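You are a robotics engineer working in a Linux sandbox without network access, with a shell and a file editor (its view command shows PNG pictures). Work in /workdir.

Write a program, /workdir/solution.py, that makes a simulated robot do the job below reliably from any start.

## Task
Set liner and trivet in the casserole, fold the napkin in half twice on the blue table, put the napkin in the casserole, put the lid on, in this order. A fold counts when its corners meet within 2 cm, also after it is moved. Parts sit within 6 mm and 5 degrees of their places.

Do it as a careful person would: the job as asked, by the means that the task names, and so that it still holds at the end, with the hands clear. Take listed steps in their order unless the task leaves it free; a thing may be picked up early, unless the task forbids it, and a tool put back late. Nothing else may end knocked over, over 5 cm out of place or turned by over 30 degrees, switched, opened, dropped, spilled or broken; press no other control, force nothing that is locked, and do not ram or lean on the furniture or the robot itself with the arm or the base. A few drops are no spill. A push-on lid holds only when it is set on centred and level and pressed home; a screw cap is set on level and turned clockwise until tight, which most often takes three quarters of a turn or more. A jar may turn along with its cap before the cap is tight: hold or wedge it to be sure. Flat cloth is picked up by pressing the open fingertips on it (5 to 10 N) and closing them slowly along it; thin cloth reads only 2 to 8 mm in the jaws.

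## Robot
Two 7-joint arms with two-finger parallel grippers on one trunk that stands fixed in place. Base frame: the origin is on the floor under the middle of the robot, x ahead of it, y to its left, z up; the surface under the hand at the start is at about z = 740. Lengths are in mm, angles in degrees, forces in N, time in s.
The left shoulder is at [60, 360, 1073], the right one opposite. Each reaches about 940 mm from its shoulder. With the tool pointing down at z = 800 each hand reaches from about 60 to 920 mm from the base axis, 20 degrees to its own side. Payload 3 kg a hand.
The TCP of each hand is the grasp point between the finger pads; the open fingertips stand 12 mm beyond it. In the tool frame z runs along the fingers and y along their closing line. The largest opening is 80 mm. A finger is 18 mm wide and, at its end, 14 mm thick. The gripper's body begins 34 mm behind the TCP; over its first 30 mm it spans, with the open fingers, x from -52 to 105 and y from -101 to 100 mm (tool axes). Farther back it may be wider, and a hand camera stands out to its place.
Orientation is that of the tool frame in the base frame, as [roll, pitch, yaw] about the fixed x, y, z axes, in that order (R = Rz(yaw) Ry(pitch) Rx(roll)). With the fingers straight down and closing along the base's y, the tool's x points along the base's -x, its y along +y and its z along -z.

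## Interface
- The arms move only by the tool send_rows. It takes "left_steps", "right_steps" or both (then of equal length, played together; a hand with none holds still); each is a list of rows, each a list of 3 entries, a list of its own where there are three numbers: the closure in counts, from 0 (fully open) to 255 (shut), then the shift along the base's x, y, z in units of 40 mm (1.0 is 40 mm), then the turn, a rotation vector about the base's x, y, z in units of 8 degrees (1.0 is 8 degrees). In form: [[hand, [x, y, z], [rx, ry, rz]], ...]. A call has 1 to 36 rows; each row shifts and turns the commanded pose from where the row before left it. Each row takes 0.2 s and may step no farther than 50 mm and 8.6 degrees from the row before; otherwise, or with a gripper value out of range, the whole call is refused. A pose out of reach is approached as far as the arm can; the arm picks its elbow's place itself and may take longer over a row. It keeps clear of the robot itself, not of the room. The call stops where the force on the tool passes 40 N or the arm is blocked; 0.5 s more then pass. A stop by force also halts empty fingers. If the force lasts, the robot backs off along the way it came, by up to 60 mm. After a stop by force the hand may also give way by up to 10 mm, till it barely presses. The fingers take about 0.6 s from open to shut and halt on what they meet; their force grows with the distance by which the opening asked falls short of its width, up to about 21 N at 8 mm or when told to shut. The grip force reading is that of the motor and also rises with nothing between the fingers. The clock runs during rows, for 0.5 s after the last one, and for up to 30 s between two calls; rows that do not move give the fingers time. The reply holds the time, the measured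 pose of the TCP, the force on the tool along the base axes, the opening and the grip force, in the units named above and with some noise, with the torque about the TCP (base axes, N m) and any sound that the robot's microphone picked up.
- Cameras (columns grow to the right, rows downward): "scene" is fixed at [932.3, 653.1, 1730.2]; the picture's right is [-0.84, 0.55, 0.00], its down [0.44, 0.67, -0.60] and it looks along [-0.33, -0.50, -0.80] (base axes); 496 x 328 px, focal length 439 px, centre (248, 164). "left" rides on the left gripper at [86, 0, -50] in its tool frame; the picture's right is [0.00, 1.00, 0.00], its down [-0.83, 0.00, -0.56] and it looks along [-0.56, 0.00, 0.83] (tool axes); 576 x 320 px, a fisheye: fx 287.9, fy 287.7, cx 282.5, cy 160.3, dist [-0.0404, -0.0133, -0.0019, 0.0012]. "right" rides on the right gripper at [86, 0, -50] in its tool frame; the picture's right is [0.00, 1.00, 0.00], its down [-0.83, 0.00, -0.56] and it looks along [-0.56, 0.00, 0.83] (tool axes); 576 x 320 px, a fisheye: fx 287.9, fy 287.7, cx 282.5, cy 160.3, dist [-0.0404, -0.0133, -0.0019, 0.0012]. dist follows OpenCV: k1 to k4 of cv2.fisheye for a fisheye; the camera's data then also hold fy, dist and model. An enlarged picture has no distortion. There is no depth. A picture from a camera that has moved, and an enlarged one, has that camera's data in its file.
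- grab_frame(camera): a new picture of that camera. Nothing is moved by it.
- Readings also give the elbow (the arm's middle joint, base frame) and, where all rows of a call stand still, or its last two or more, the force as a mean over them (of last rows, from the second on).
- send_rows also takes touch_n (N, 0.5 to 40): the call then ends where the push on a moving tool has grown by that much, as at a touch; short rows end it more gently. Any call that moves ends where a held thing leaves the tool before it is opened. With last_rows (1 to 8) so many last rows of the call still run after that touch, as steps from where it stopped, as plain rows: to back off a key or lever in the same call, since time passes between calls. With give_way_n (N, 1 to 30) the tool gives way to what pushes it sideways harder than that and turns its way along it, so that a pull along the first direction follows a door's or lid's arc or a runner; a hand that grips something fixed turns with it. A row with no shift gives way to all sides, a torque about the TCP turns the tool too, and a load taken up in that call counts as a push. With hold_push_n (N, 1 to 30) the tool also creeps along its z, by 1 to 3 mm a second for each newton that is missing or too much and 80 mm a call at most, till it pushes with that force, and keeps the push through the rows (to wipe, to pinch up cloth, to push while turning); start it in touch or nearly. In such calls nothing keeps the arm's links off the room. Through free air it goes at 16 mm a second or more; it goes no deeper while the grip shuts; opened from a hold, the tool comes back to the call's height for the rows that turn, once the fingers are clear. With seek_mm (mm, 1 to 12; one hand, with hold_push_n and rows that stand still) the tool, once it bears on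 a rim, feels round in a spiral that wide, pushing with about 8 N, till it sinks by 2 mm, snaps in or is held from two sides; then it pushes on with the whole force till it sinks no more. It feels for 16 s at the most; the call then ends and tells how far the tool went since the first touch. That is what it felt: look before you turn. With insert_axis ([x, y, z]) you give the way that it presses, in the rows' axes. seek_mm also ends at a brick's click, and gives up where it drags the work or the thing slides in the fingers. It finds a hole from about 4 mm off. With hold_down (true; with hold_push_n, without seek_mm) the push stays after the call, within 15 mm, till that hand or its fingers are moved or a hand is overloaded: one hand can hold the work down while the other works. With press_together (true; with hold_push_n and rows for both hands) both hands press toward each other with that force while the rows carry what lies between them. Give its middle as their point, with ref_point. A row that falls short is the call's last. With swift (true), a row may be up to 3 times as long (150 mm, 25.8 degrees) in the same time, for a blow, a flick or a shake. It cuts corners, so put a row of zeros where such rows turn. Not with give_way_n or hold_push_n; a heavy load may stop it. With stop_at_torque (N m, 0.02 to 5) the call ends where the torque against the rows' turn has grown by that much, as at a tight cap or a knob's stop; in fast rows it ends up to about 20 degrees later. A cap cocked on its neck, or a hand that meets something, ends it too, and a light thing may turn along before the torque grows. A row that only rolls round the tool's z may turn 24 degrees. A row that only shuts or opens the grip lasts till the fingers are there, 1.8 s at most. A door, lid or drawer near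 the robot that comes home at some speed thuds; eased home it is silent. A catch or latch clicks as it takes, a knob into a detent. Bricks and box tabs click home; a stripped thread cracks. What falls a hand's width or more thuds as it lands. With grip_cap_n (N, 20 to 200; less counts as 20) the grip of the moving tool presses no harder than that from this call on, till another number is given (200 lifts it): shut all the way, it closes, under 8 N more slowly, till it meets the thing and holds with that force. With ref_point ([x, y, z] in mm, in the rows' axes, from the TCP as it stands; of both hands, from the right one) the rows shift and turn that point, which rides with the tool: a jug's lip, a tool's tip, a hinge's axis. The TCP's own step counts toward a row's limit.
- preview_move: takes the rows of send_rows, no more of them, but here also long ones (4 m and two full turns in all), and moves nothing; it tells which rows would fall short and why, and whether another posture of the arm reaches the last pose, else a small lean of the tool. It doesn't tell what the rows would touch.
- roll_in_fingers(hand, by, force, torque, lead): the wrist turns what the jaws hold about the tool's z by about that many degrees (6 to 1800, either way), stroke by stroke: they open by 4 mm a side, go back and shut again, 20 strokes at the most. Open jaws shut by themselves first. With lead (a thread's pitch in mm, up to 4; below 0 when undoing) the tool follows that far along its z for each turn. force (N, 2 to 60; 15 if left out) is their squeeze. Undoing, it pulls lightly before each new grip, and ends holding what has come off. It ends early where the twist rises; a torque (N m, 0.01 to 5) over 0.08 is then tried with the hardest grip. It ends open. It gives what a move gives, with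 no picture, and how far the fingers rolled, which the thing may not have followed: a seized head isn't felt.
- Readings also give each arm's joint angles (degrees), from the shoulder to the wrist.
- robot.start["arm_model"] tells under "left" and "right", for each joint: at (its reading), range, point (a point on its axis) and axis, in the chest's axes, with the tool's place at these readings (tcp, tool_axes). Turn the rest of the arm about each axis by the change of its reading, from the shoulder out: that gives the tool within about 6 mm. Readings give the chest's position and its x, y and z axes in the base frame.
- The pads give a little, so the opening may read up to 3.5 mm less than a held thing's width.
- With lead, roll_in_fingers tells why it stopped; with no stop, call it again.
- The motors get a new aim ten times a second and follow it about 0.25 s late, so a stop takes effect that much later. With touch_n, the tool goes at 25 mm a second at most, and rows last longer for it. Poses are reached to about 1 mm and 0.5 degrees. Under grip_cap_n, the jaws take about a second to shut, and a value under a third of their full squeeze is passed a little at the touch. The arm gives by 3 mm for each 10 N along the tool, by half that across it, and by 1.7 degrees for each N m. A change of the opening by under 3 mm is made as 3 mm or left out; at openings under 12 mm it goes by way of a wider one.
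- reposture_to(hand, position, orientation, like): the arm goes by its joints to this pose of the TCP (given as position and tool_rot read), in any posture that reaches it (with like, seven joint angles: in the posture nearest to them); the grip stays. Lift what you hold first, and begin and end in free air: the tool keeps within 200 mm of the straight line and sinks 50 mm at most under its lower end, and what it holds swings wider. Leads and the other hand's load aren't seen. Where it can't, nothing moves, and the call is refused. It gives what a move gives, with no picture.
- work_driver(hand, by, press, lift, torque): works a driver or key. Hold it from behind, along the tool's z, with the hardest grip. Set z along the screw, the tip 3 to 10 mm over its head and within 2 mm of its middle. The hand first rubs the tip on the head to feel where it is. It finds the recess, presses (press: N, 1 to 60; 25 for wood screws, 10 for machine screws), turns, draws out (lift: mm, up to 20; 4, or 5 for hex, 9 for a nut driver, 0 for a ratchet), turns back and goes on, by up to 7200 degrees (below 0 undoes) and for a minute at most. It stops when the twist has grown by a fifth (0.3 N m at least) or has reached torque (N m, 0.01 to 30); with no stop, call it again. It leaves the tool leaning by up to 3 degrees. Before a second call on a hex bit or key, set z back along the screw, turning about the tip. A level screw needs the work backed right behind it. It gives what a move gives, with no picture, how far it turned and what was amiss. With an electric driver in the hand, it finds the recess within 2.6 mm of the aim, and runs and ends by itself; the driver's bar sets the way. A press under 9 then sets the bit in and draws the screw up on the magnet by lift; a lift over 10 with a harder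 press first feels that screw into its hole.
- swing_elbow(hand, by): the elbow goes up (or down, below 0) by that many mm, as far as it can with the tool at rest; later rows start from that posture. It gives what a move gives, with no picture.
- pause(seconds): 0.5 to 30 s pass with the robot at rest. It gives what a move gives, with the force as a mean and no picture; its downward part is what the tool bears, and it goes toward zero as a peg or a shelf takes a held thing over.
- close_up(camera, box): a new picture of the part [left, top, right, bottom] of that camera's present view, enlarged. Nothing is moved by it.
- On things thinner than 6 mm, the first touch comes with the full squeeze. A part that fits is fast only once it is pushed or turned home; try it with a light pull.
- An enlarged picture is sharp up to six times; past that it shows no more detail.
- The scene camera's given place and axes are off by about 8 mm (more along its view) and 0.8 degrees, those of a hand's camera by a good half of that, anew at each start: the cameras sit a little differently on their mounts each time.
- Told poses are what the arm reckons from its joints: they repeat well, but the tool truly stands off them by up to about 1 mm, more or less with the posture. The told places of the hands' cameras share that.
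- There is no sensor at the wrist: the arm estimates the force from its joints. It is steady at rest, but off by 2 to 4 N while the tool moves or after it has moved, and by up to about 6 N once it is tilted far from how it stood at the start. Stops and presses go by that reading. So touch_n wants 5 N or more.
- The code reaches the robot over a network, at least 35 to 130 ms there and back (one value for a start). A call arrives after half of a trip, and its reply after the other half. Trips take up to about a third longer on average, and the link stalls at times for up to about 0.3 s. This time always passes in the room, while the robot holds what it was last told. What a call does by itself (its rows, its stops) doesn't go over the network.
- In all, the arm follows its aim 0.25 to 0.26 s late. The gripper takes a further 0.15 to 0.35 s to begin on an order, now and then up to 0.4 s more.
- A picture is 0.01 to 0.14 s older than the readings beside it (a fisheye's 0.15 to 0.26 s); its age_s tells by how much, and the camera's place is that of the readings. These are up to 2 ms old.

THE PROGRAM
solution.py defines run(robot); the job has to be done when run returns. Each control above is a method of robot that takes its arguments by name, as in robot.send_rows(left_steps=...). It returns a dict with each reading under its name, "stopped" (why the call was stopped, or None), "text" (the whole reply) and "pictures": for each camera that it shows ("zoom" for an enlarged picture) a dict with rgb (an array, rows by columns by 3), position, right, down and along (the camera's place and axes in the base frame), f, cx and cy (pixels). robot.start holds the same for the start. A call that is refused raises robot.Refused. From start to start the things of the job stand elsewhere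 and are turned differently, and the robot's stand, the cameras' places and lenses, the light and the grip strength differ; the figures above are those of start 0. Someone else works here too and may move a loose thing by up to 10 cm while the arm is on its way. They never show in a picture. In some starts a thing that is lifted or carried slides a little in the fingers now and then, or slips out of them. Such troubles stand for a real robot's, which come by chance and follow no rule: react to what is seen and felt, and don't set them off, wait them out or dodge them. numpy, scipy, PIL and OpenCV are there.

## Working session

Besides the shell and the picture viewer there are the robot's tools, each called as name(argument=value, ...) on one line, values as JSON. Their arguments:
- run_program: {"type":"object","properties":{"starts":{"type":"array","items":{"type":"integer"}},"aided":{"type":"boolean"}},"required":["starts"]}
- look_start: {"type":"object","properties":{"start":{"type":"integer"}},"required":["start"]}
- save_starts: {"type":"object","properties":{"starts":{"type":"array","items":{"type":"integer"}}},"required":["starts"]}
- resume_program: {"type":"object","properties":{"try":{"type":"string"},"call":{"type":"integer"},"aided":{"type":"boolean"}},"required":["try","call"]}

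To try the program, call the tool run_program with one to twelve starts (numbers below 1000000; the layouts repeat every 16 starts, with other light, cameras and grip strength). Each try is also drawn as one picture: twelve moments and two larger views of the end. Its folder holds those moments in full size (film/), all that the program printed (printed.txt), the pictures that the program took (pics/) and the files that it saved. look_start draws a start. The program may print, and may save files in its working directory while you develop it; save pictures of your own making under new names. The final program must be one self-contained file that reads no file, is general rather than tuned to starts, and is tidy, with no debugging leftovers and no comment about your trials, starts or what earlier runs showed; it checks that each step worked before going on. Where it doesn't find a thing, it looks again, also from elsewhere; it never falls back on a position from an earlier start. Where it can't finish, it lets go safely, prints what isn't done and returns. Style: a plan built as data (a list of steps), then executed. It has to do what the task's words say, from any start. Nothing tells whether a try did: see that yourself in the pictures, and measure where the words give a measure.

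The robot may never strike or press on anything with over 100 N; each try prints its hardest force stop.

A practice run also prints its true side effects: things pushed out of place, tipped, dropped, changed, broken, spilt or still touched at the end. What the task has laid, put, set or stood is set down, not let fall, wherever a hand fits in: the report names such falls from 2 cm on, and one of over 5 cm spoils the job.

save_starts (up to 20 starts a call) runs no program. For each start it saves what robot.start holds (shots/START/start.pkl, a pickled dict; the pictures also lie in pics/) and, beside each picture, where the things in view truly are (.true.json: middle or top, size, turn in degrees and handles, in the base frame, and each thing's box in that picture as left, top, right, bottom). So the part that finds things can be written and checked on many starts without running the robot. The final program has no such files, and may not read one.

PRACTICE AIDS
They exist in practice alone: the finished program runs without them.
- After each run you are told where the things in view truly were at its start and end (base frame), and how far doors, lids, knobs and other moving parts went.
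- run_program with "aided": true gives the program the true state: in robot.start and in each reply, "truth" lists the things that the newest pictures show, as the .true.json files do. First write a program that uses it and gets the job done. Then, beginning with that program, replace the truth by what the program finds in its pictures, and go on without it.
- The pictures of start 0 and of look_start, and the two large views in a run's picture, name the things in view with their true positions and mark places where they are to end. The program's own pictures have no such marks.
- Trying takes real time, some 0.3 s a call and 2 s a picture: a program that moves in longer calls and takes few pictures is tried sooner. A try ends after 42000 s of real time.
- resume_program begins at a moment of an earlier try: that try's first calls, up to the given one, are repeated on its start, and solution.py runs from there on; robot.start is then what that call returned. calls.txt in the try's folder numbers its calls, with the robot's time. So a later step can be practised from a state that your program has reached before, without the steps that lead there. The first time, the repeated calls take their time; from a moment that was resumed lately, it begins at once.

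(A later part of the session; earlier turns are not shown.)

View /workdir/dev/all_scene.png

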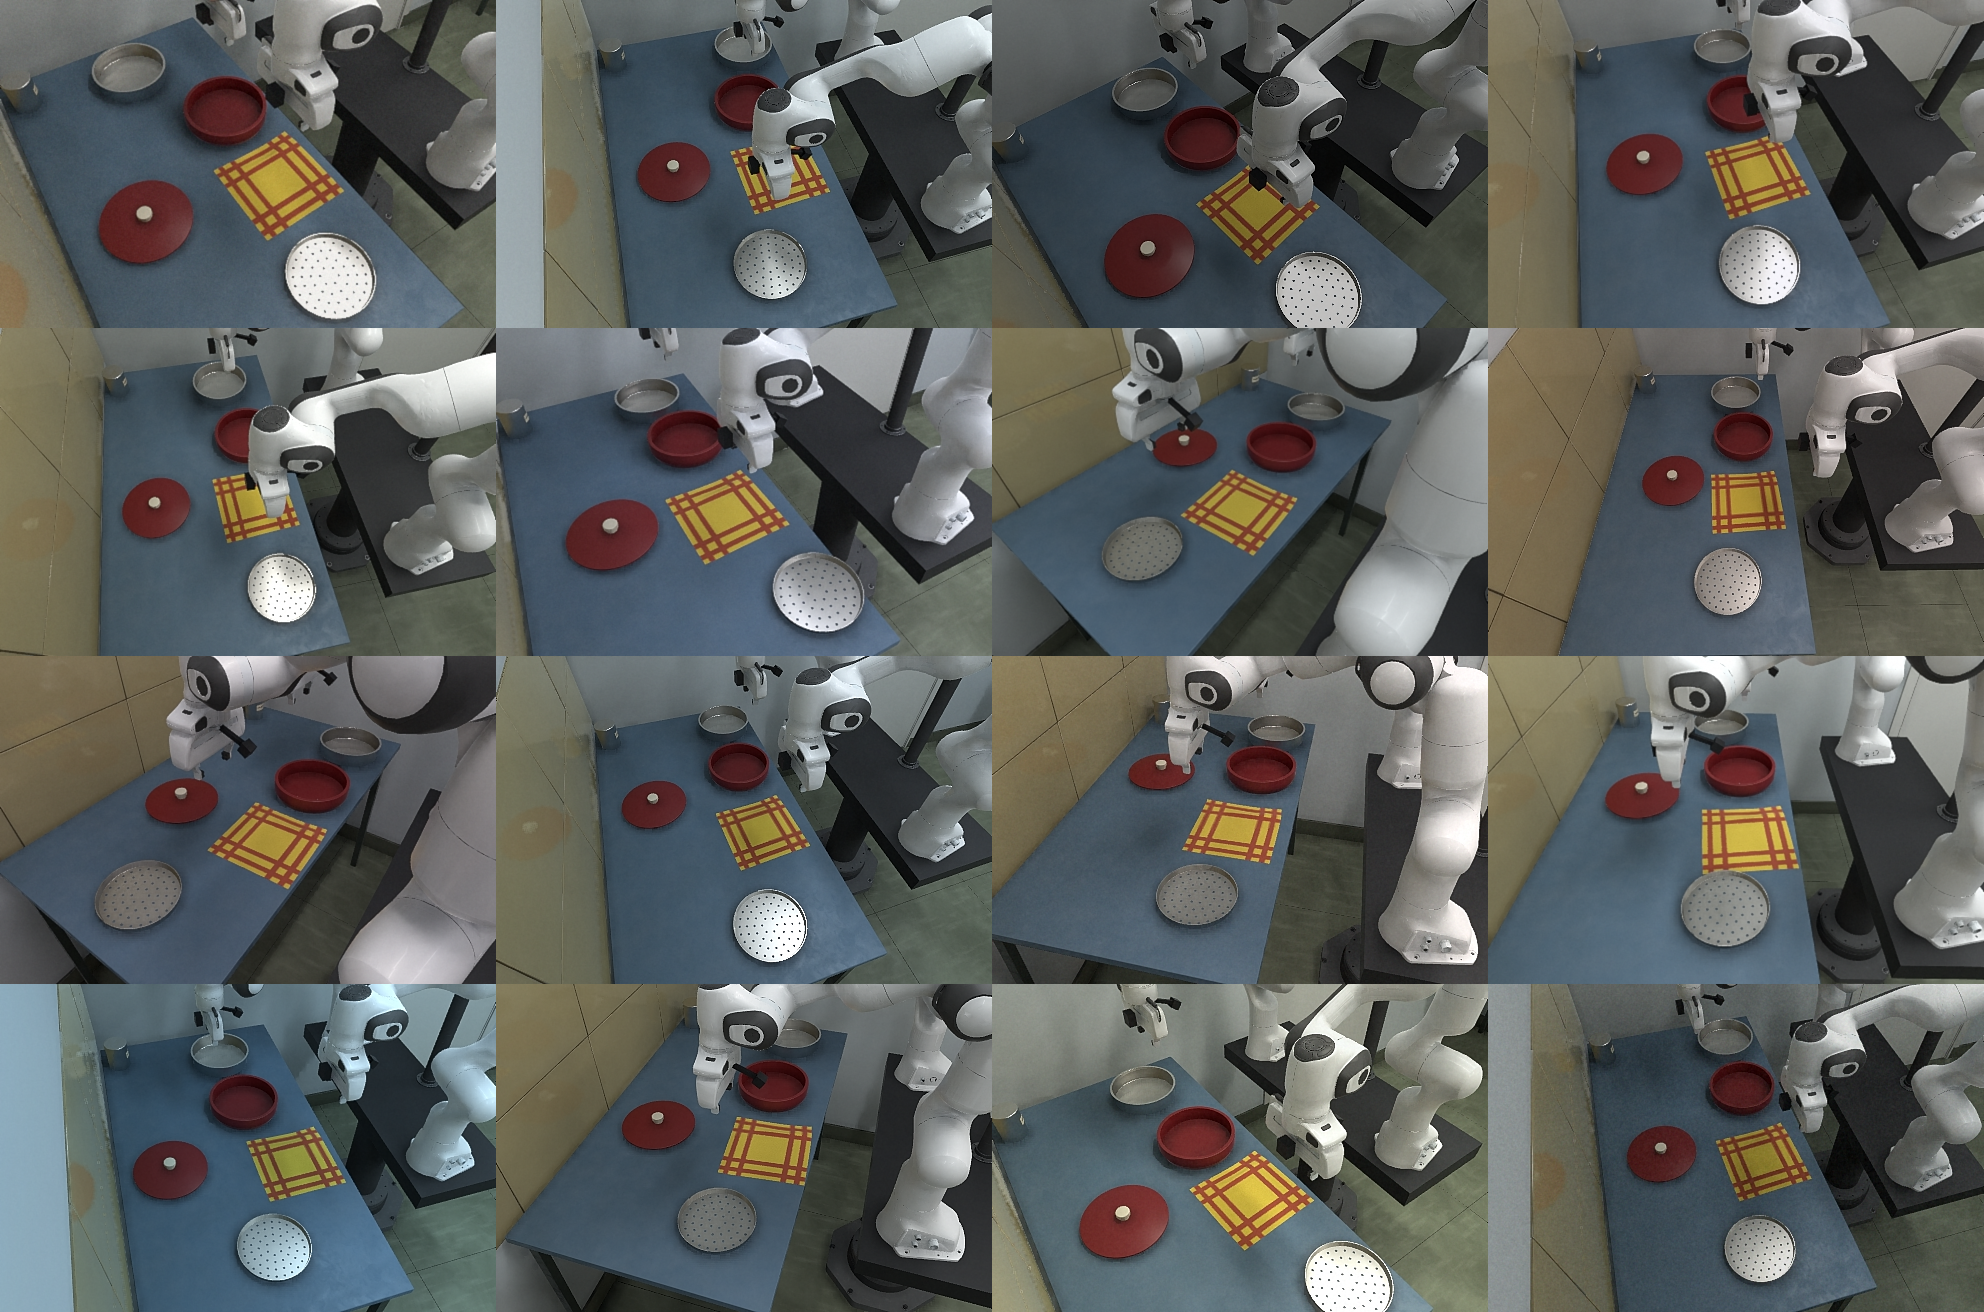

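View /workdir/dev/all_left.png

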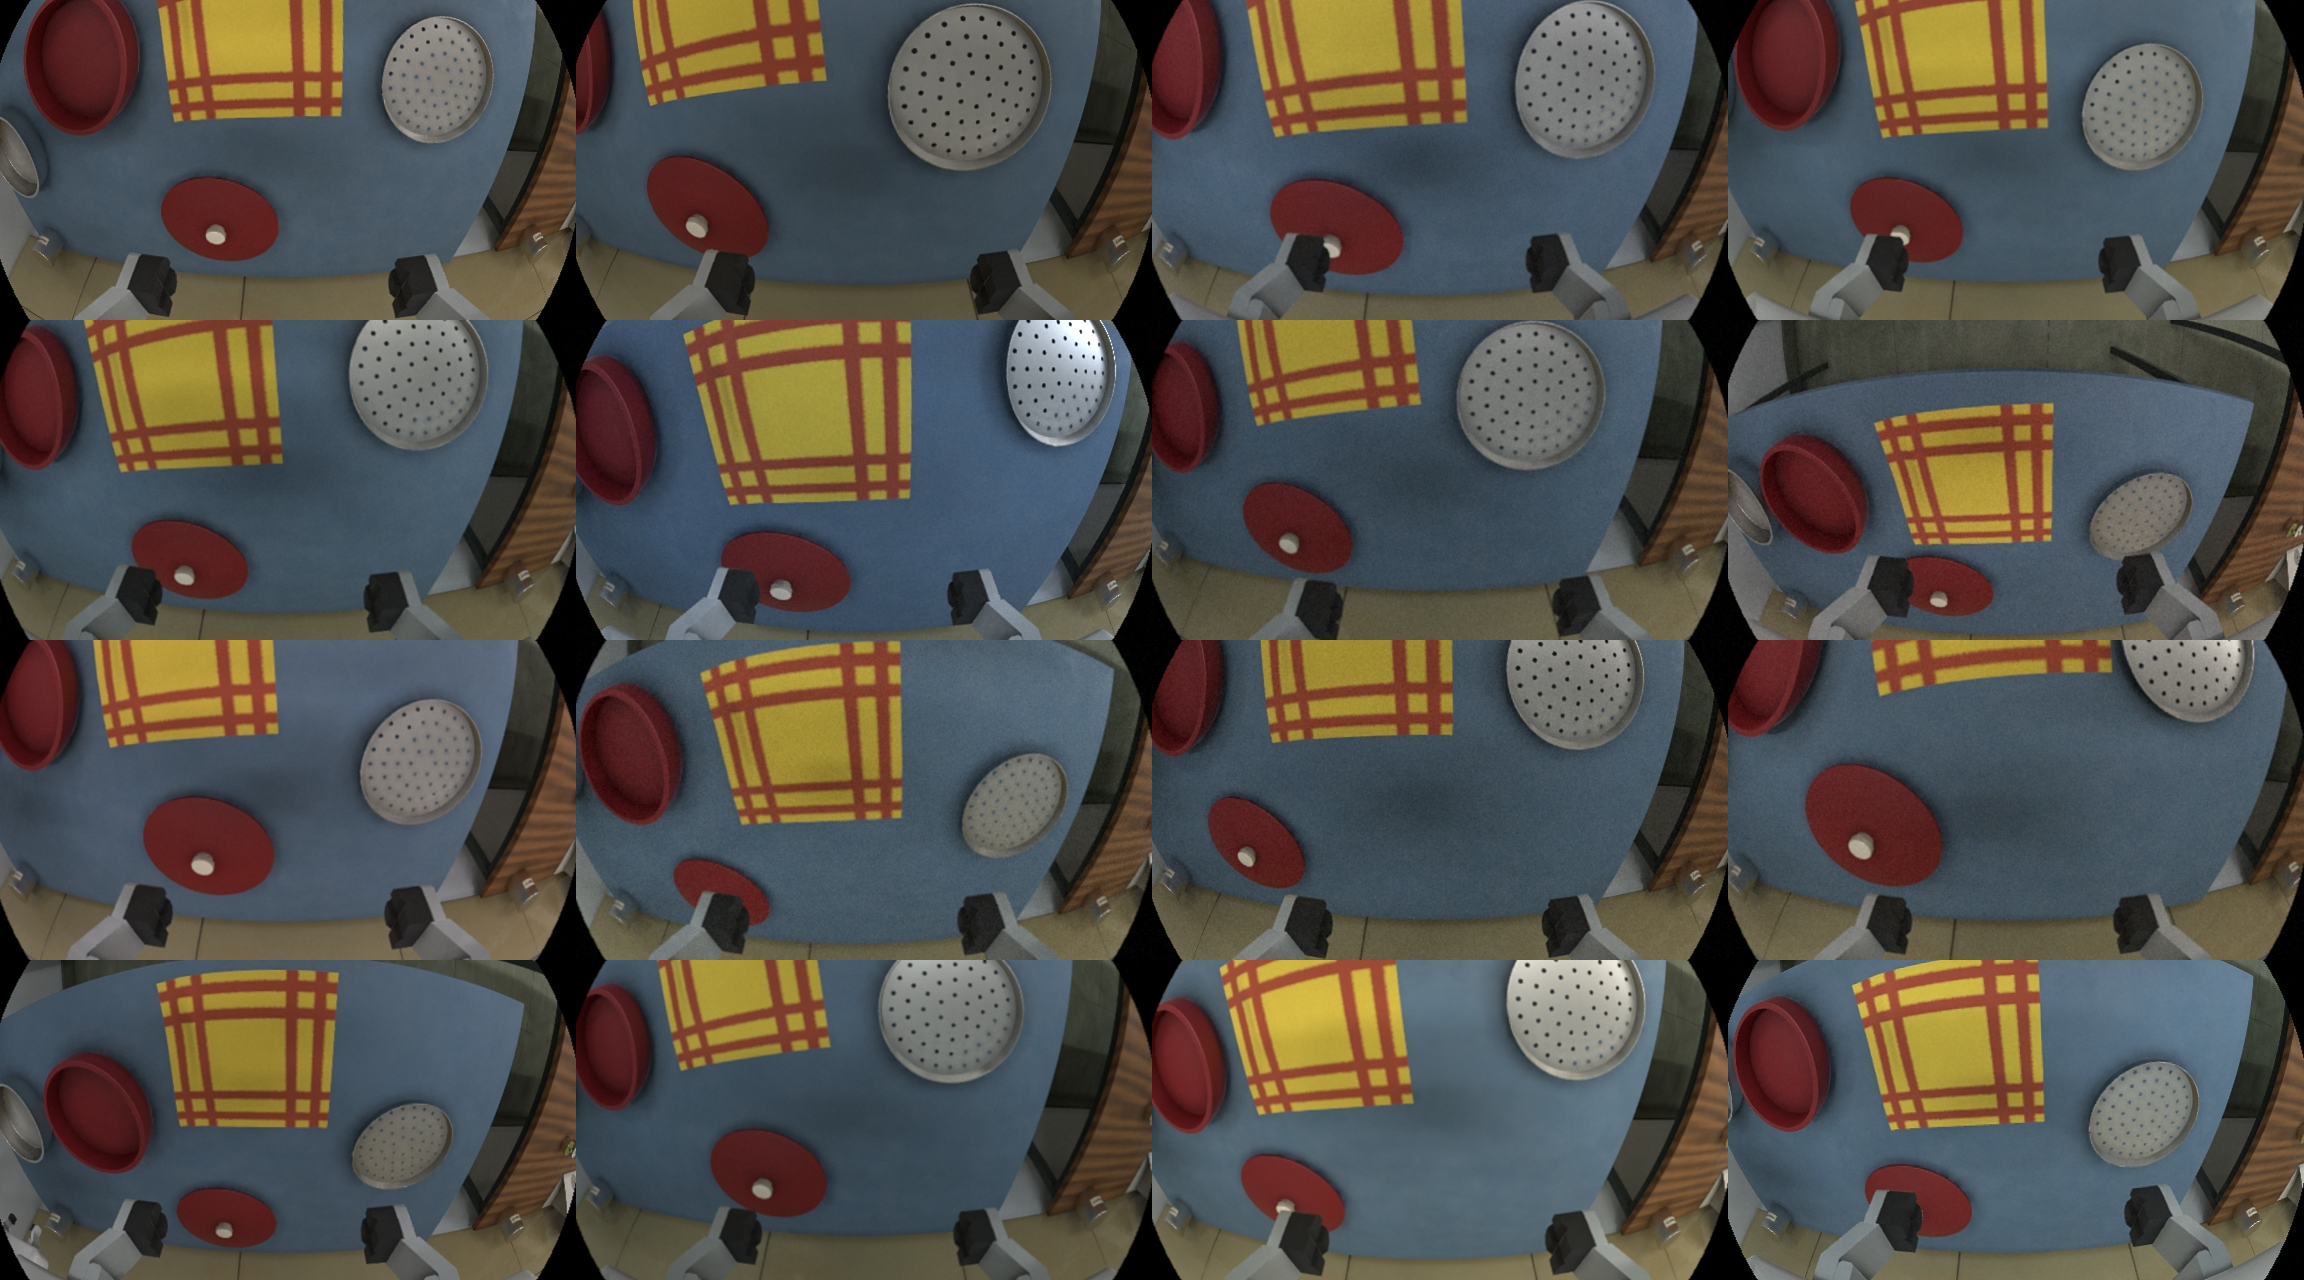

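```bash
cd /workdir; cat > dev/base.py <<'E'
import numpy as np, cv2, time, pickle
from scipy.spatial.transform import Rotation as Rot
DOWN = np.diag([-1.0, 1.0, -1.0])
def Rz(d): return Rot.from_euler('z', d, degrees=True).as_matrix()
def Ry(d): return Rot.from_euler('y', d, degrees=True).as_matrix()
def Rx(d): return Rot.from_euler('x', d, degrees=True).as_matrix()
class B:
    def __init__(s, robot):
        s.r = robot; s.last = robot.start; s.grip = {'left': 0, 'right': 0}
    def pose(s, h):
        return np.array(s.last[h + '_position'], float), Rot.from_euler('xyz', s.last[h + '_tool_rot'], degrees=True).as_matrix()
    def rows(s, h, p, R=None, n=None, step=35., g=None):
        p0, R0 = s.pose(h)
        R = R0 if R is None else R
        d = np.array(p, float) - p0; w = Rot.from_matrix(R @ R0.T).as_rotvec(degrees=True)
        n = n or max(1, int(np.ceil(max(np.linalg.norm(d) / step, np.linalg.norm(w) / 8))))
        if g is not None: s.grip[h] = g
        return [[int(s.grip[h]), (d / n / 40).tolist(), (w / n / 8).tolist()] for _ in range(n)]
    def send(s, **k):
        t = time.time()
        s.last = s.r.send_rows(**k)
        print('  [%.1fs real]' % (time.time() - t), s.brief())
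        return s.last
    def brief(s):
        l = s.last
        return ' | '.join('%s %s %s F%s w%s' % (h[0], l[h + '_position'], l[h + '_tool_rot'], l[h + '_contact_force'], l[h + '_grip_width']) for h in ('left', 'right')) + ' t=%s stop=%s' % (l['t'], l['stopped'])
    def go(s, h, p, R=None, n=None, step=35., g=None, **k):
        return s.send(**{h + '_steps': s.rows(h, p, R, n, step, g)}, **k)
E
cat dev/base.py > solution.py; cat >> solution.py <<'E'
def run(robot):
    b = B(robot)
    print(robot.start.get('truth'))
    print([m for m in dir(robot) if not m.startswith('_')])
    T = {t['name']: t for t in robot.start['truth'] if 'centre' in t}
    for n in ('casserole', 'steel liner', 'steel trivet', 'casserole lid'):
        pass
    for box in ([85, 35, 175, 105], [178, 70, 272, 150], [280, 228, 382, 322], [95, 175, 197, 268]):
        t = time.time()
        z = robot.close_up(camera='scene', box=box)
        print(time.time() - t, {k: (v if k != 'rgb' else v.shape) for k, v in z['pictures']['zoom'].items()}, z['text'], list(z))
    c = np.array(T['steel liner']['centre'])
    r = b.go('right', [c[0] - 170, c[1], 850], Ry(-25) @ DOWN)
    print(r['text'], list(r['pictures']), list(r))
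    z = robot.grab_frame(camera='right')
    print(z['text'])
    robot.close_up(camera='right', box=[130, 40, 430, 240])
    b.go('right', [c[0] - 170, c[1], 950], DOWN)
    c = np.array(T['casserole']['centre'])
    b.go('right', [c[0] - 170, c[1], 950], DOWN)
    b.go('right', [c[0] - 170, c[1], 850], Ry(-25) @ DOWN)
    robot.grab_frame(camera='right')
    c = np.array(T['steel trivet']['centre'])
    b.go('left', [c[0] - 150, c[1], 830], Ry(-25) @ DOWN)
    robot.grab_frame(camera='left')
    c = np.array(T['casserole lid']['centre'])
    b.go('left', [c[0] - 170, c[1], 950], Ry(-35) @ DOWN)
    b.go('left', [c[0] - 160, c[1], 800], Ry(-35) @ DOWN)
    robot.grab_frame(camera='left')
    robot.grab_frame(camera='scene')
E
```

```text
(no output)
```

run_program(starts=[0], aided=true)

```text
start 0: the program ran to its end; ended at 22 s after 17 calls; force stops 0; side effects: none; picture: runs/002_start0/film.png
truly, at the start (base frame, mm): casserole middle [498.0, -149.0, 768.0], turned -96.0 degrees; steel liner middle [669.0, -461.0, 767.0], turned -122.0 degrees; steel trivet middle [554.0, 423.0, 750.0], turned 29.0 degrees; napkin middle [500.0, 133.0, 741.0], its own corners [[367.0, 257.0, 741.0], [380.0, -2.0, 742.0], [632.0, 8.0, 743.0], [626.0, 267.0, 742.0]], 100% lying open; blue table top [700.0, 0.0, 740.0], turned -90.0 degrees; casserole top [498.0, -149.0, 756.0], turned -96.0 degrees; casserole lid middle [856.0, 51.0, 763.0], turned -134.0 degrees
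truly, at the end (base frame, mm): casserole middle [498.0, -149.0, 768.0], turned -96.0 degrees; steel liner middle [669.0, -461.0, 767.0], turned -122.0 degrees; steel trivet middle [554.0, 423.0, 750.0], turned 29.0 degrees; napkin middle [500.0, 133.0, 741.0], its own corners [[367.0, 257.0, 741.0], [380.0, -2.0, 742.0], [632.0, 8.0, 743.0], [626.0, 267.0, 742.0]], 100% lying open; blue table top [700.0, 0.0, 740.0], turned -90.0 degrees; casserole top [498.0, -149.0, 756.0], turned -96.0 degrees; casserole lid middle [856.0, 51.0, 763.0], turned -134.0 degrees
es; it has an f, cx and cy of its own', 'truth', 'pictures']
  [2.6s real] l [527.1, 181.4, 1086.7] [180.0, 0.0, 180.0] F[-0.6, 2.2, 0.2] w79.9 | r [499.0, -461.0, 850.0] [180.0, 25.0, 180.0] F[1.8, -0.1, 1.3] w79.9 t=3.7 stop=None
t: 3.7
left_position: [527.1, 181.4, 1086.7]
left_tool_rot: [180.0, 0.0, 180.0]
left_contact_force: [-0.6, 2.2, 0.2]
left_ft_torque: [-0.4, -0.05, 0.06]
left_grip_width: 79.9
left_gripper_force: 0.0
left_joint angles: [16.0, -8.8, 4.8, 126.3, 0.8, 62.5, 20.3]
left_elbow: [90.0, 343.9, 1398.1]
right_position: [499.0, -461.0, 850.0]
right_tool_rot: [180.0, 25.0, 180.0]
right_contact_force: [1.8, -0.1, 1.3]
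right_ft_torque: [0.15, 0.31, -0.07]
right_grip_width: 79.9
right_gripper_force: 0.0
right_joint angles: [10.3, 11.9, -13.1, 144.4, 106.4, 3.6, -107.5]
right_elbow: [204.9, -351.9, 1366.0]
right joints allow a turn about the tool's z of: [290.0, -100.0]
chest position: [-0.1, -0.0, 1073.1]
chest axes: [[1.0, 0.0001, 0.0001], [-0.0001, 1.0, -0.0001], [-0.0001, 0.0001, 1.0]] [] ['stopped', 'text', 't', 'left_position', 'left_tool_rot', 'left_contact_force', 'left_ft_torque', 'left_grip_width', 'left_gripper_force', 'left_joint angles', 'left_elbow', 'right_position', 'right_tool_rot', 'right_contact_force', 'right_ft_torque', 'right_grip_width', 'right_gripper_force', 'right_joint angles', 'right_elbow', "right joints allow a turn about the tool's z of", 'chest position', 'chest axes', 'truth', 'pictures']
taken
  [1.3s real] l [527.2, 180.9, 1086.6] [180.0, 0.0, 179.9] F[-0.1, 1.8, 0.2] w79.9 | r [498.4, -461.2, 949.3] [180.0, 0.0, 179.7] F[0.6, -0.4, -0.8] w79.9 t=5.8 stop=None
  [1.9s real] l [527.1, 181.1, 1086.6] [180.0, 0.0, 180.0] F[-0.9, 1.1, 0.3] w79.9 | r [327.9, -147.7, 950.9] [-180.0, -0.2, -179.9] F[1.3, -0.9, 0.7] w79.9 t=8.5 stop=None
  [2.1s real] l [527.2, 181.0, 1086.7] [180.0, 0.0, 180.0] F[-0.5, 0.1, -0.1] w79.9 | r [328.0, -149.0, 849.8] [180.0, 25.5, -179.7] F[2.8, -0.8, 1.5] w79.9 t=11.6 stop=None
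  [3.5s real] l [403.8, 423.2, 829.7] [179.9, 25.1, 180.0] F[1.1, -1.3, 0.0] w79.9 | r [328.2, -149.0, 850.0] [180.0, 25.2, -179.7] F[2.2, -1.2, 1.4] w79.9 t=16.6 stop=None
  [2.6s real] l [686.9, 49.7, 950.3] [179.8, 34.6, -179.9] F[0.5, 0.8, -0.4] w79.9 | r [328.2, -149.1, 849.9] [180.0, 25.2, -179.7] F[1.1, -0.6, 1.0] w79.9 t=20.0 stop=None
  [1.1s real] l [695.7, 52.3, 800.4] [-179.7, 35.2, -180.0] F[-0.5, 0.8, 0.3] w79.9 | r [328.1, -149.1, 850.0] [180.0, 25.2, -179.7] F[1.6, -0.8, 0.6] w79.9 t=21.6 stop=None
```

```bash
cd /workdir; ls -R runs/002_start0; cat runs/002_start0/calls.txt; head -c 5000 runs/002_start0/printed.txt | tail -c 3800
```

```text
runs/002_start0:
calls.txt
film
film.png
pics
printed.txt
solution.py

runs/002_start0/film:
00_0s.png
01_6s.png
02_6s.png
03_12s.png
04_12s.png
05_17s.png
06_17s.png
07_22s.png
08_22s.png
09_22s.png
10_22s.png
11_22s.png

runs/002_start0/pics:
000_left.json
000_left.png
000_right.json
000_right.png
000_scene.json
000_scene.png
001_zoom.json
001_zoom.png
002_zoom.json
002_zoom.png
003_zoom.json
003_zoom.png
004_zoom.json
004_zoom.png
006_right.json
006_right.png
007_zoom.json
007_zoom.png
013_right.json
013_right.png
015_left.json
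015_left.png
019_left.json
019_left.png
021_scene.json
021_scene.png
1 0.1 s close_up
2 0.1 s close_up
3 0.2 s close_up
4 0.2 s close_up
5 3.7 s send_rows
6 3.7 s grab_frame
7 3.8 s close_up
8 5.8 s send_rows
9 8.5 s send_rows
10 11.6 s send_rows
11 11.7 s grab_frame
12 16.6 s send_rows
13 16.6 s grab_frame
14 20.0 s send_rows
15 21.6 s send_rows
16 21.6 s grab_frame
17 21.7 s grab_frame
6 {'position': array([ 932.3,  653.1, 1730.2]), 'right': array([-0.8382,  0.5454,  0.    ]), 'down': array([ 0.4364,  0.6707, -0.5997]), 'along': array([-0.3271, -0.5027, -0.8002]), 'f': 2057.8, 'cx': 800.9, 'cy': 604.5, 'age_s': 0.05, 'rgb': (328, 496, 3)} 4.69 times; it has an f, cx and cy of its own ['stopped', 'text', '4.69 times; it has an f, cx and cy of its own', 'truth', 'pictures']
0.2821471691131592 {'position': array([ 932.3,  653.1, 1730.2]), 'right': array([-0.8382,  0.5454,  0.    ]), 'down': array([ 0.4364,  0.6707, -0.5997]), 'along': array([-0.3271, -0.5027, -0.8002]), 'f': 1800.6, 'cx': 342.3, 'cy': 385.4, 'age_s': 0.054, 'rgb': (328, 496, 3)} 4.10 times; it has an f, cx and cy of its own ['stopped', 'text', '4.10 times; it has an f, cx and cy of its own', 'truth', 'pictures']
0.28203558921813965 {'position': array([ 932.3,  653.1, 1730.2]), 'right': array([-0.8382,  0.5454,  0.    ]), 'down': array([ 0.4364,  0.6707, -0.5997]), 'along': array([-0.3271, -0.5027, -0.8002]), 'f': 1532.4, 'cx': -41.6, 'cy': -223.3, 'age_s': 0.047, 'rgb': (328, 496, 3)} 3.49 times; it has an f, cx and cy of its own ['stopped', 'text', '3.49 times; it has an f, cx and cy of its own', 'truth', 'pictures']
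0.23334169387817383 {'position': array([ 932.3,  653.1, 1730.2]), 'right': array([-0.8382,  0.5454,  0.    ]), 'down': array([ 0.4364,  0.6707, -0.5997]), 'along': array([-0.3271, -0.5027, -0.8002]), 'f': 1548.9, 'cx': 607.7, 'cy': -38.8, 'age_s': 0.041, 'rgb': (328, 496, 3)} 3.53 times; it has an f, cx and cy of its own ['stopped', 'text', '3.53 times; it has an f, cx and cy of its own', 'truth', 'pictures']
  [2.6s real] l [527.1, 181.4, 1086.7] [180.0, 0.0, 180.0] F[-0.6, 2.2, 0.2] w79.9 | r [499.0, -461.0, 850.0] [180.0, 25.0, 180.0] F[1.8, -0.1, 1.3] w79.9 t=3.7 stop=None
t: 3.7
left_position: [527.1, 181.4, 1086.7]
left_tool_rot: [180.0, 0.0, 180.0]
left_contact_force: [-0.6, 2.2, 0.2]
left_ft_torque: [-0.4, -0.05, 0.06]
left_grip_width: 79.9
left_gripper_force: 0.0
left_joint angles: [16.0, -8.8, 4.8, 126.3, 0.8, 62.5, 20.3]
left_elbow: [90.0, 343.9, 1398.1]
right_position: [499.0, -461.0, 850.0]
right_tool_rot: [180.0, 25.0, 180.0]
right_contact_force: [1.8, -0.1, 1.3]
right_ft_torque: [0.15, 0.31, -0.07]
right_grip_width: 79.9
right_gripper_force: 0.0
right_joint angles: [10.3, 11.9, -13.1, 144.4, 106.4, 3.6, -107.5]
right_elbow: [204.9, -351.9, 1366.0]
right joints allow a turn about the tool's z of: [290.0, -100.0]
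chest position: [-0.1, -0.0, 1073.1]
chest axes: [[1.0, 0.0001, 0.0001], [-0.0001, 1.0, -0.0001], [-0.0001, 0.0001, 1.0]] [] ['stopped', 'text', 't', 'left_position', 'left_tool_rot', 'left_contact_force', 'left_ft_torque', 'left_grip_width', 'left_gripper_force', 'left_joint angles', 'left_elbow', 'right_position', 'right_tool_rot', 'right_contact_force', 'right_ft_torque', 'right_grip_width', 'right_gripper_force', 'right_joint angles', 'right_elbow', "right joints allow a turn about the tool's z of", 'chest position', 'chest axes', 'truth', 'pictures']
taken
  [1.3s real] l [527.2, 180.9, 1086.6] [180.0, 0.0, 179.9] F[-0.1, 1.8, 0.2] w79.9 | r [498.4, -461.2, 949.3] [180.0, 0.0, 179.7] F[0.6, -0.4, -0.8] w79.9 t=5.8 stop=None
  [1.9s real] l [527.1, 181.1, 1086.6] [180.0, 0.0, 180.0] F[-0.9, 1.1, 0.3] w79.9 | r [327.9, -147.7, 950.9] [-180.0, -0.2, -179.9] F[1.3, -0.9, 0.7] w79.9 t=8.5 stop=None
  [2.1s real] l [527.2, 181.0, 1086.7] [180.0, 0.0, 180.0] F[-0.5, 0.1, -0.1] w79.9 | r [328.0, -149.0, 849.8] [180.0, 25.5, -179.7] F[2.8, -0.8, 1.5] w79.9 t=11.6 stop=None
  [3.5s real] l [403.8, 423.2, 829.7] [179.9, 25.1, 180.0] F[1.1, -1.3, 0.0] w79.9 | r [328.2, -149.0, 850.0] [180.0, 25.2, -179.7] F[2.2, -1.2, 1.4] w79.9 t=16.6 stop=None
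  [2.6s real] l [686.9, 49.7, 950.3] [179.8, 34.6, -179.9] F[0.5, 0.8, -0.4
```

View /workdir/runs/002_start0/film.png

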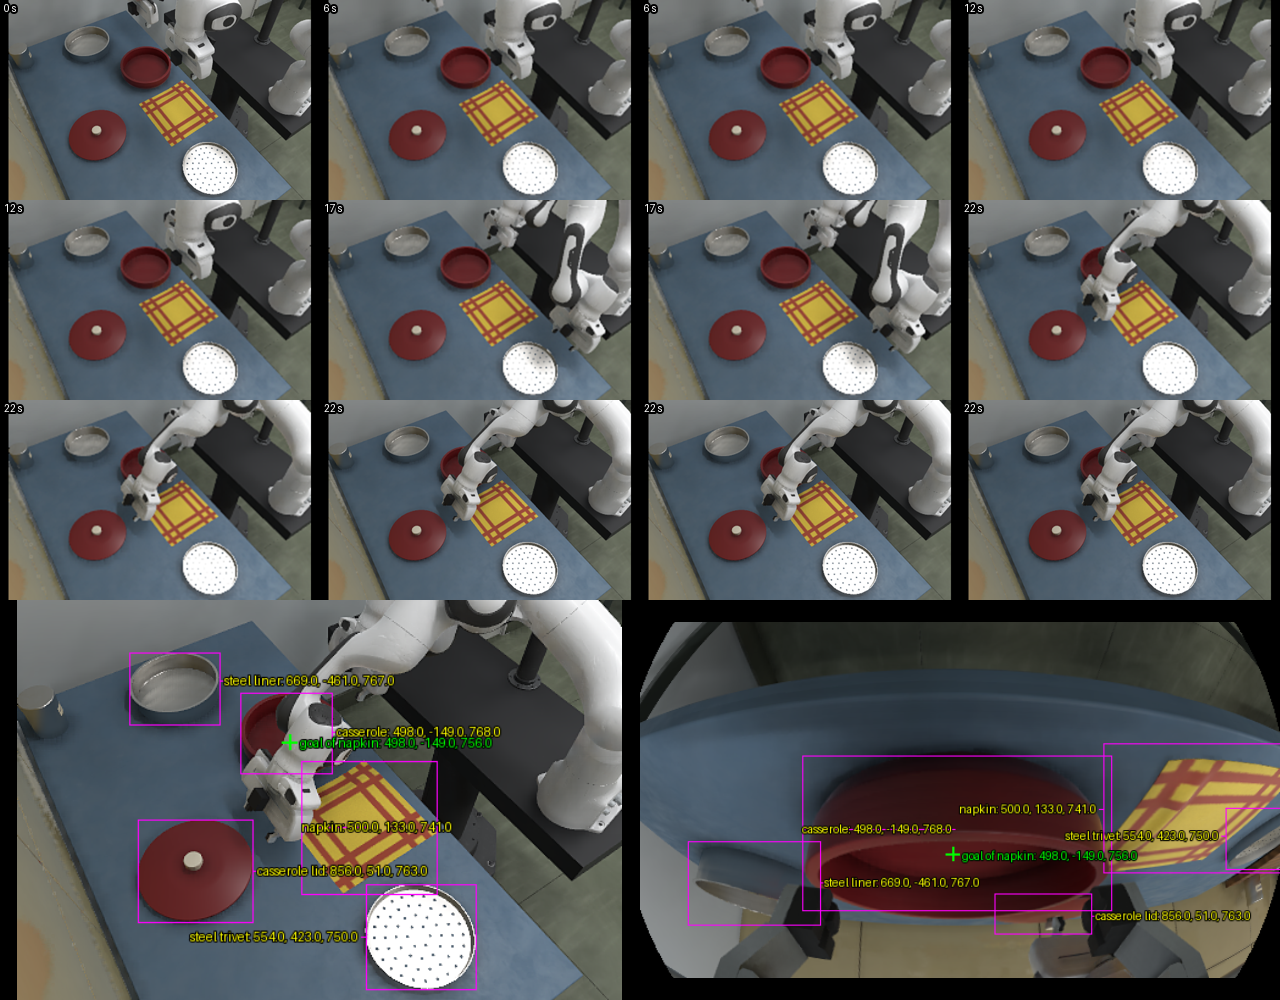

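```bash
cd /workdir; cat > dev/mont.py <<'E'
import sys,cv2,numpy as np
def mont(files,out,cols=3,scale=1.0,flip=False):
    ims=[cv2.imread(f) for f in files]
    if flip: ims=[cv2.rotate(i,cv2.ROTATE_180) for i in ims]
    ims=[cv2.resize(i,None,fx=scale,fy=scale,interpolation=cv2.INTER_CUBIC if scale>1 else cv2.INTER_AREA) for i in ims]
    H=max(i.shape[0] for i in ims);W=max(i.shape[1] for i in ims)
    rows=(len(ims)+cols-1)//cols
    M=np.zeros((rows*H,cols*W,3),np.uint8)
    for k,(i,f) in enumerate(zip(ims,files)):
        y,x=k//cols*H,k%cols*W
        M[y:y+i.shape[0],x:x+i.shape[1]]=i
        cv2.putText(M,f.split('/')[-1][:-4],(x+3,y+14),0,0.45,(0,255,255),1)
    cv2.imwrite(out,M)
if __name__=='__main__':
    a=sys.argv[1:]
    mont(a[3:],a[0],int(a[1]),abs(float(a[2])),float(a[2])<0)
E
P=runs/002_start0/pics; python3 dev/mont.py dev/m.png 2 1.4 $P/00[1-4]_zoom.png; python3 dev/mont.py dev/m2.png 2 -1.5 $P/006_right.png $P/007_zoom.png $P/013_right.png $P/015_left.png $P/019_left.png
```

```text
(no output)
```

View /workdir/dev/m.png

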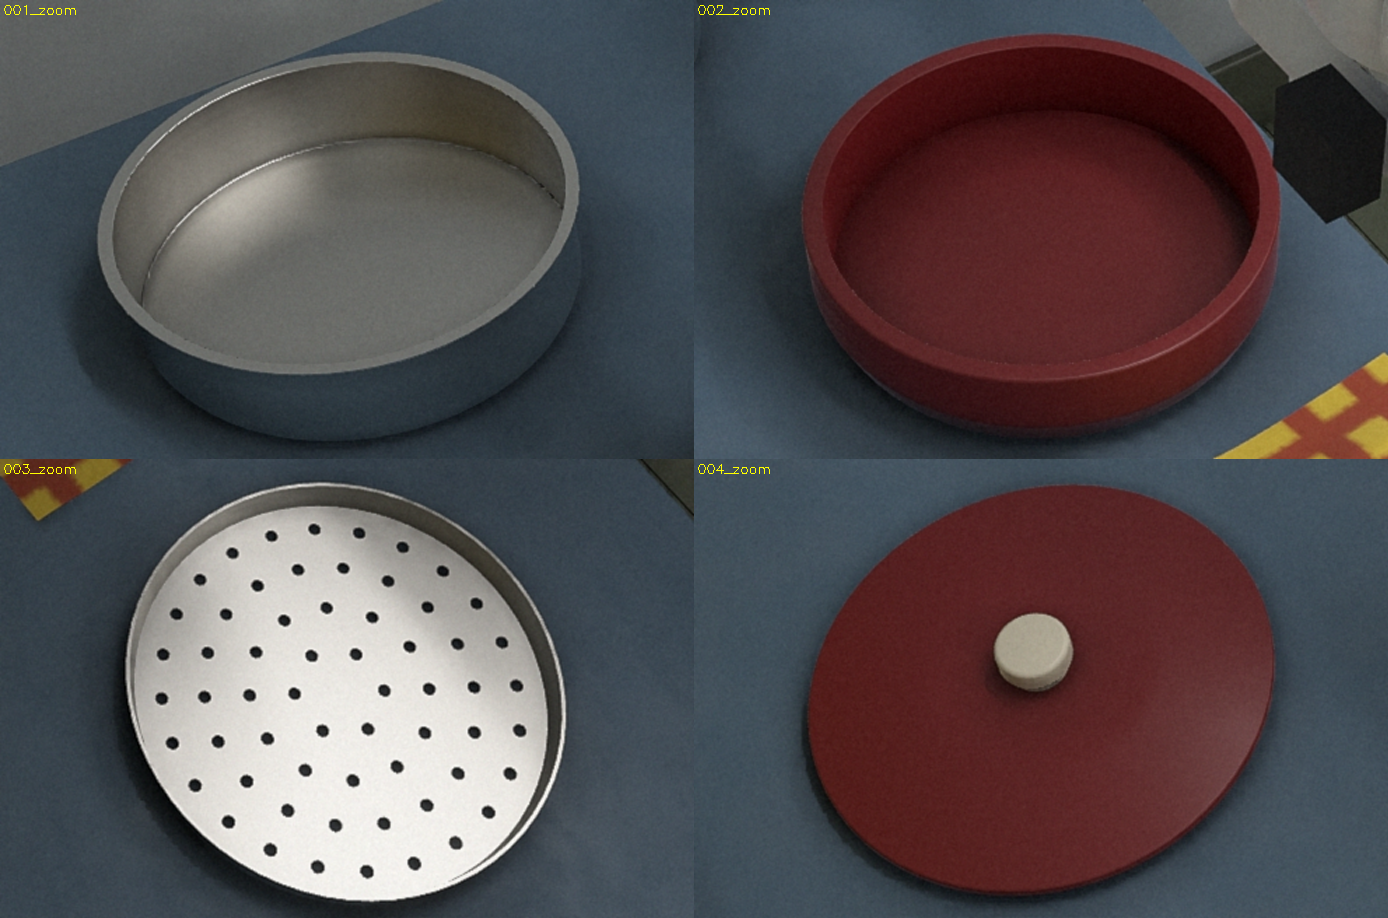

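View /workdir/dev/m2.png

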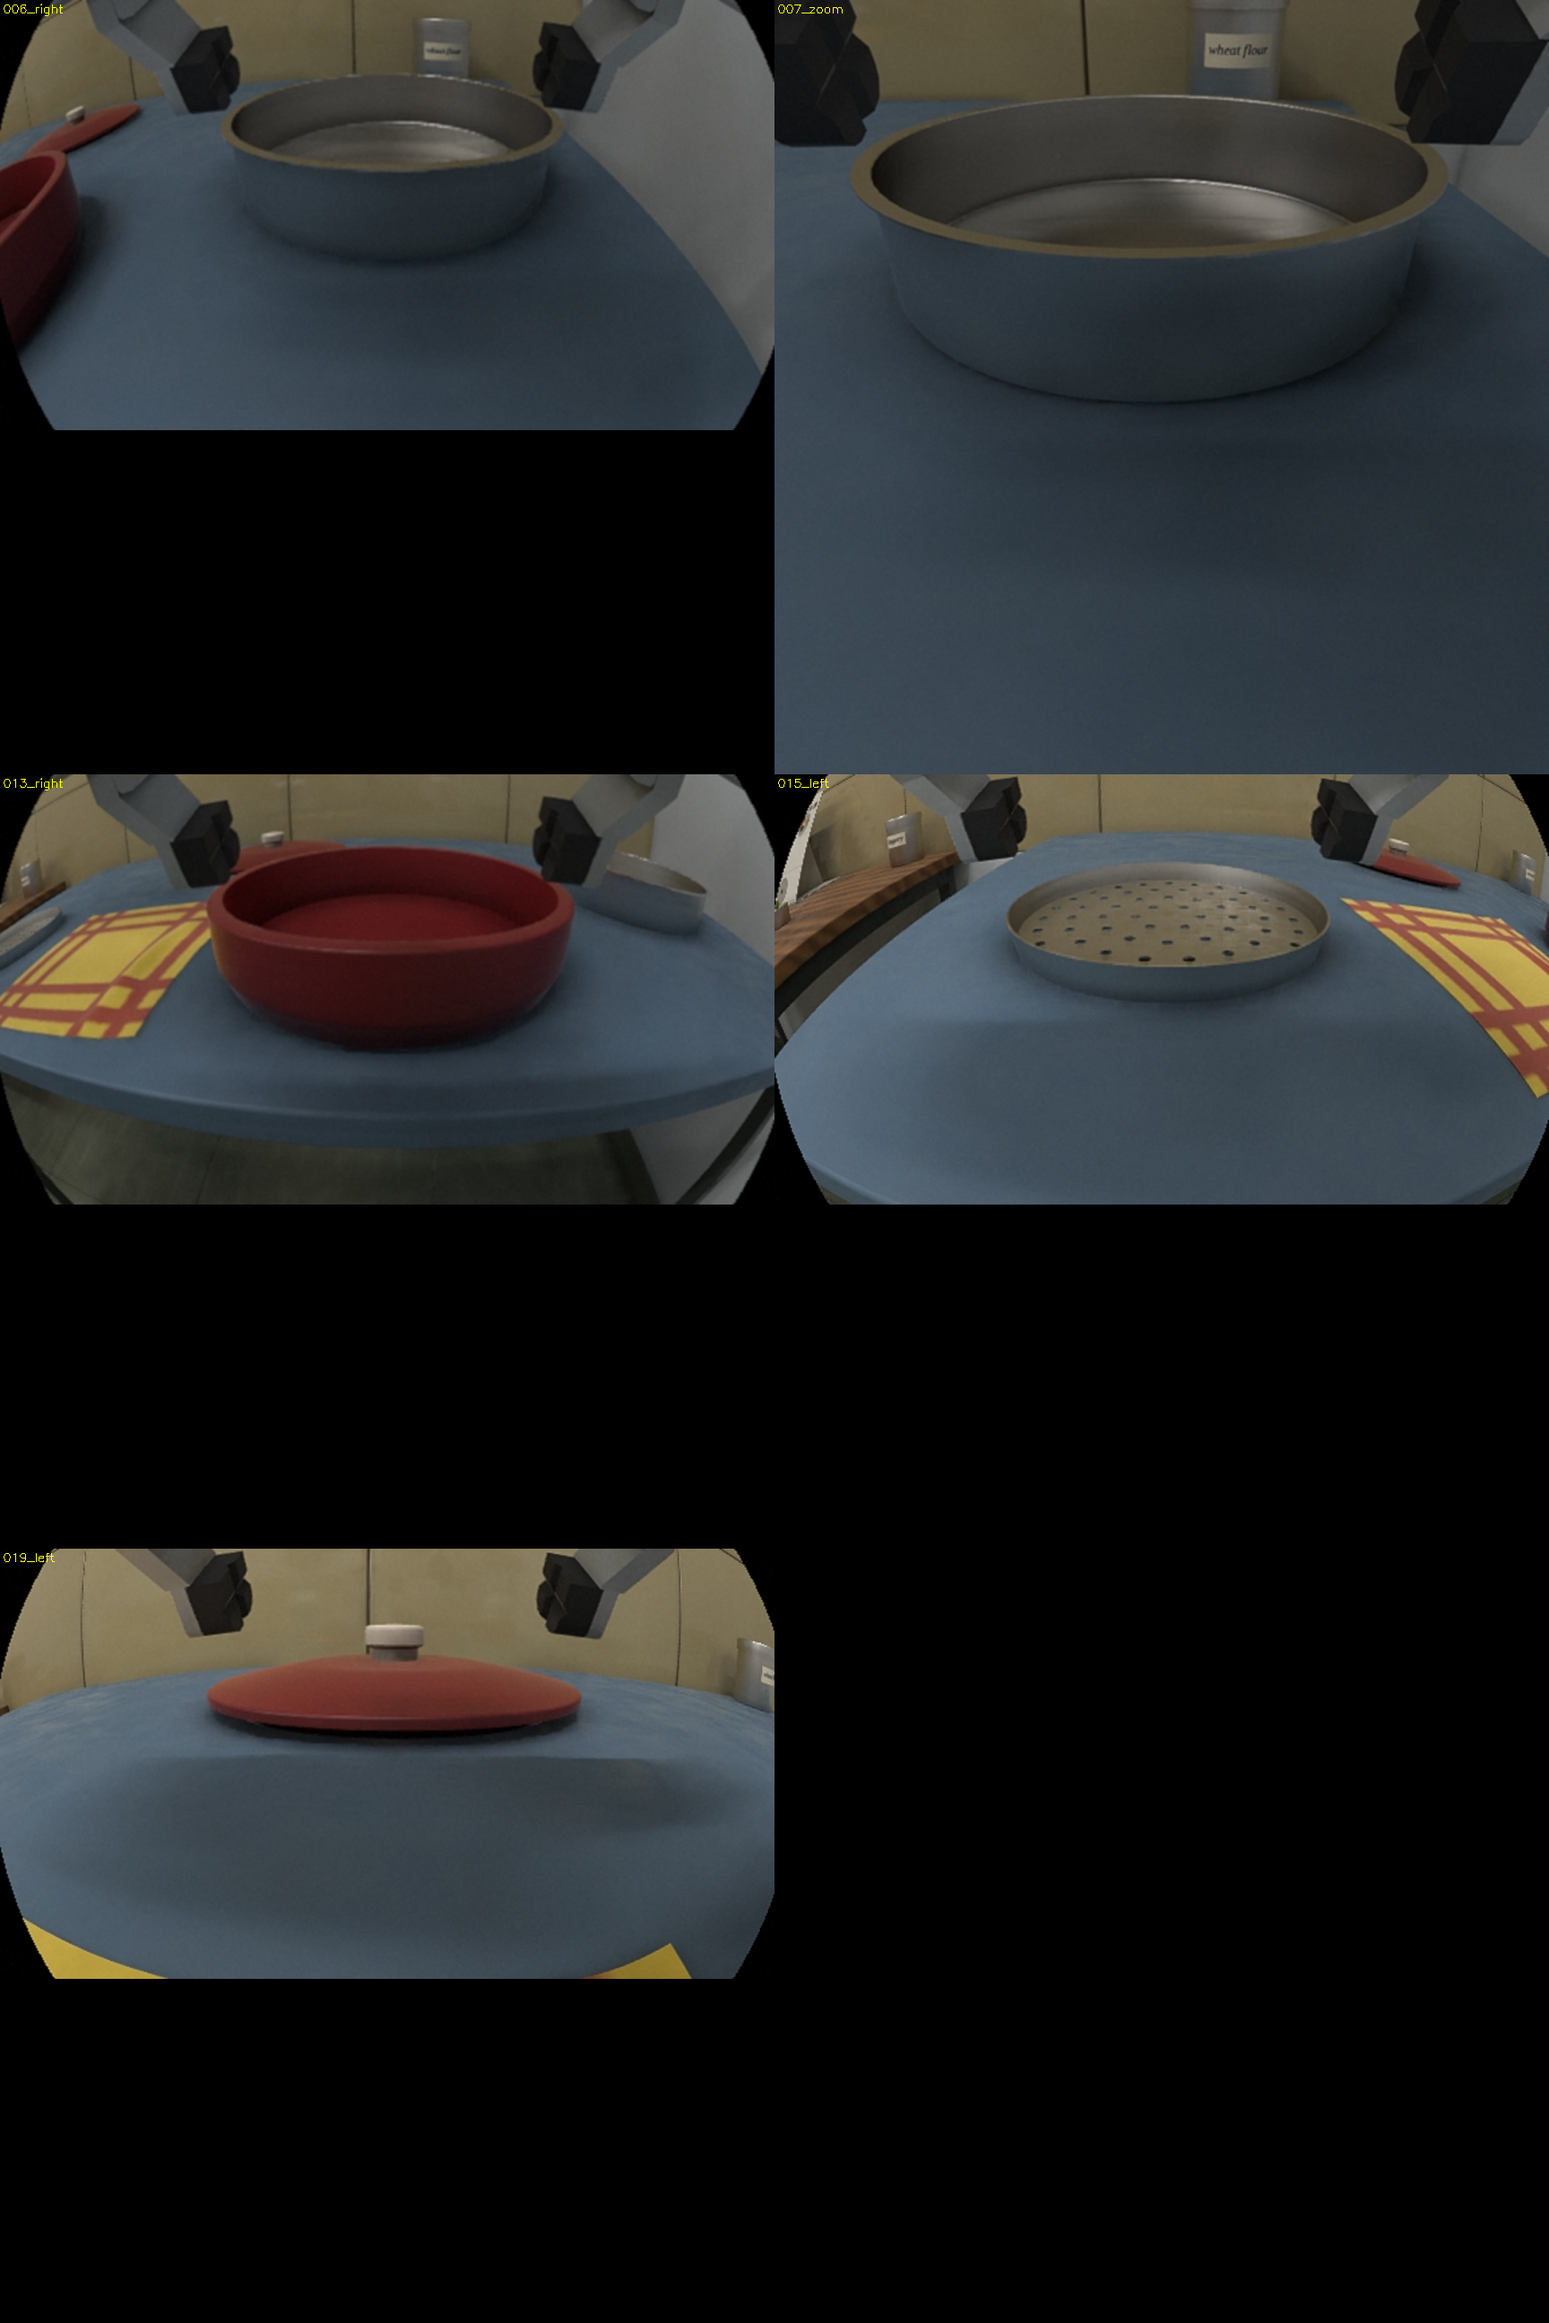

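```bash
cd /workdir; cat > dev/cam.py <<'E'
import json,cv2,numpy as np
def load(path):
    d=json.load(open(path[:-4]+'.json')); d={k:(np.array(v) if isinstance(v,list) else v) for k,v in d.items()}
    d['rgb']=cv2.imread(path)[:,:,::-1].copy(); return d
def axes(c): return np.array([c['right'],c['down'],c['along']])
def project(c,P):
    q=(np.asarray(P,float)-c['position'])@axes(c).T
    if c.get('model')=='fisheye':
        r=np.hypot(q[...,0],q[...,1]); th=np.arctan2(r,q[...,2]); k=c['dist']
        td=th*(1+k[0]*th**2+k[1]*th**4+k[2]*th**6+k[3]*th**8); s=td/np.maximum(r,1e-9)
    else: s=1/q[...,2]
    return np.stack([c['cx']+c['f']*q[...,0]*s,c['cy']+c.get('fy',c['f'])*q[...,1]*s],-1)
def topview(c,ctr,z,half,res):
    g=np.arange(-half,half,res)
    X,Y=np.meshgrid(ctr[0]-g,ctr[1]-g,indexing='ij')
    uv=project(c,np.stack([X,Y,np.full_like(X,z)],-1)).astype(np.float32)-0.5
    return cv2.remap(c['rgb'],uv[...,0],uv[...,1],cv2.INTER_CUBIC)
def polar(c,ctr,z,r0,r1,res=0.1):
    a=np.radians(np.arange(0,360,0.5)); r=np.arange(r0,r1,res)
    P=np.stack([ctr[0]+r[:,None]*np.cos(a),ctr[1]+r[:,None]*np.sin(a),np.full((len(r),len(a)),z)],-1)
    uv=project(c,P).astype(np.float32)-0.5
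    return cv2.remap(c['rgb'],uv[...,0],uv[...,1],cv2.INTER_CUBIC)
E
cat > dev/meas.py <<'E'
import sys; sys.path.insert(0,'dev')
from cam import *
P='runs/002_start0/pics/'
out=[]
for f,ctr,z in (('001_zoom',(669,-461),794),('002_zoom',(498,-149),796),('003_zoom',(554,423),760),('004_zoom',(856,51),752)):
    c=load(P+f+'.png')
    t=topview(c,ctr,z,160,0.4)
    t=np.clip(t*1.5,0,255).astype(np.uint8) if f!='003_zoom' else t
    for k in range(0,800,25):
        cv2.line(t,(k,395),(k,405),(0,255,0),1); cv2.line(t,(395,k),(405,k),(0,255,0),1)
    out.append(t)
cv2.imwrite('dev/m.png',np.vstack([np.hstack(out[:2]),np.hstack(out[2:])])[:,:,::-1])
E
python3 dev/meas.py
```

```text
(no output)
```

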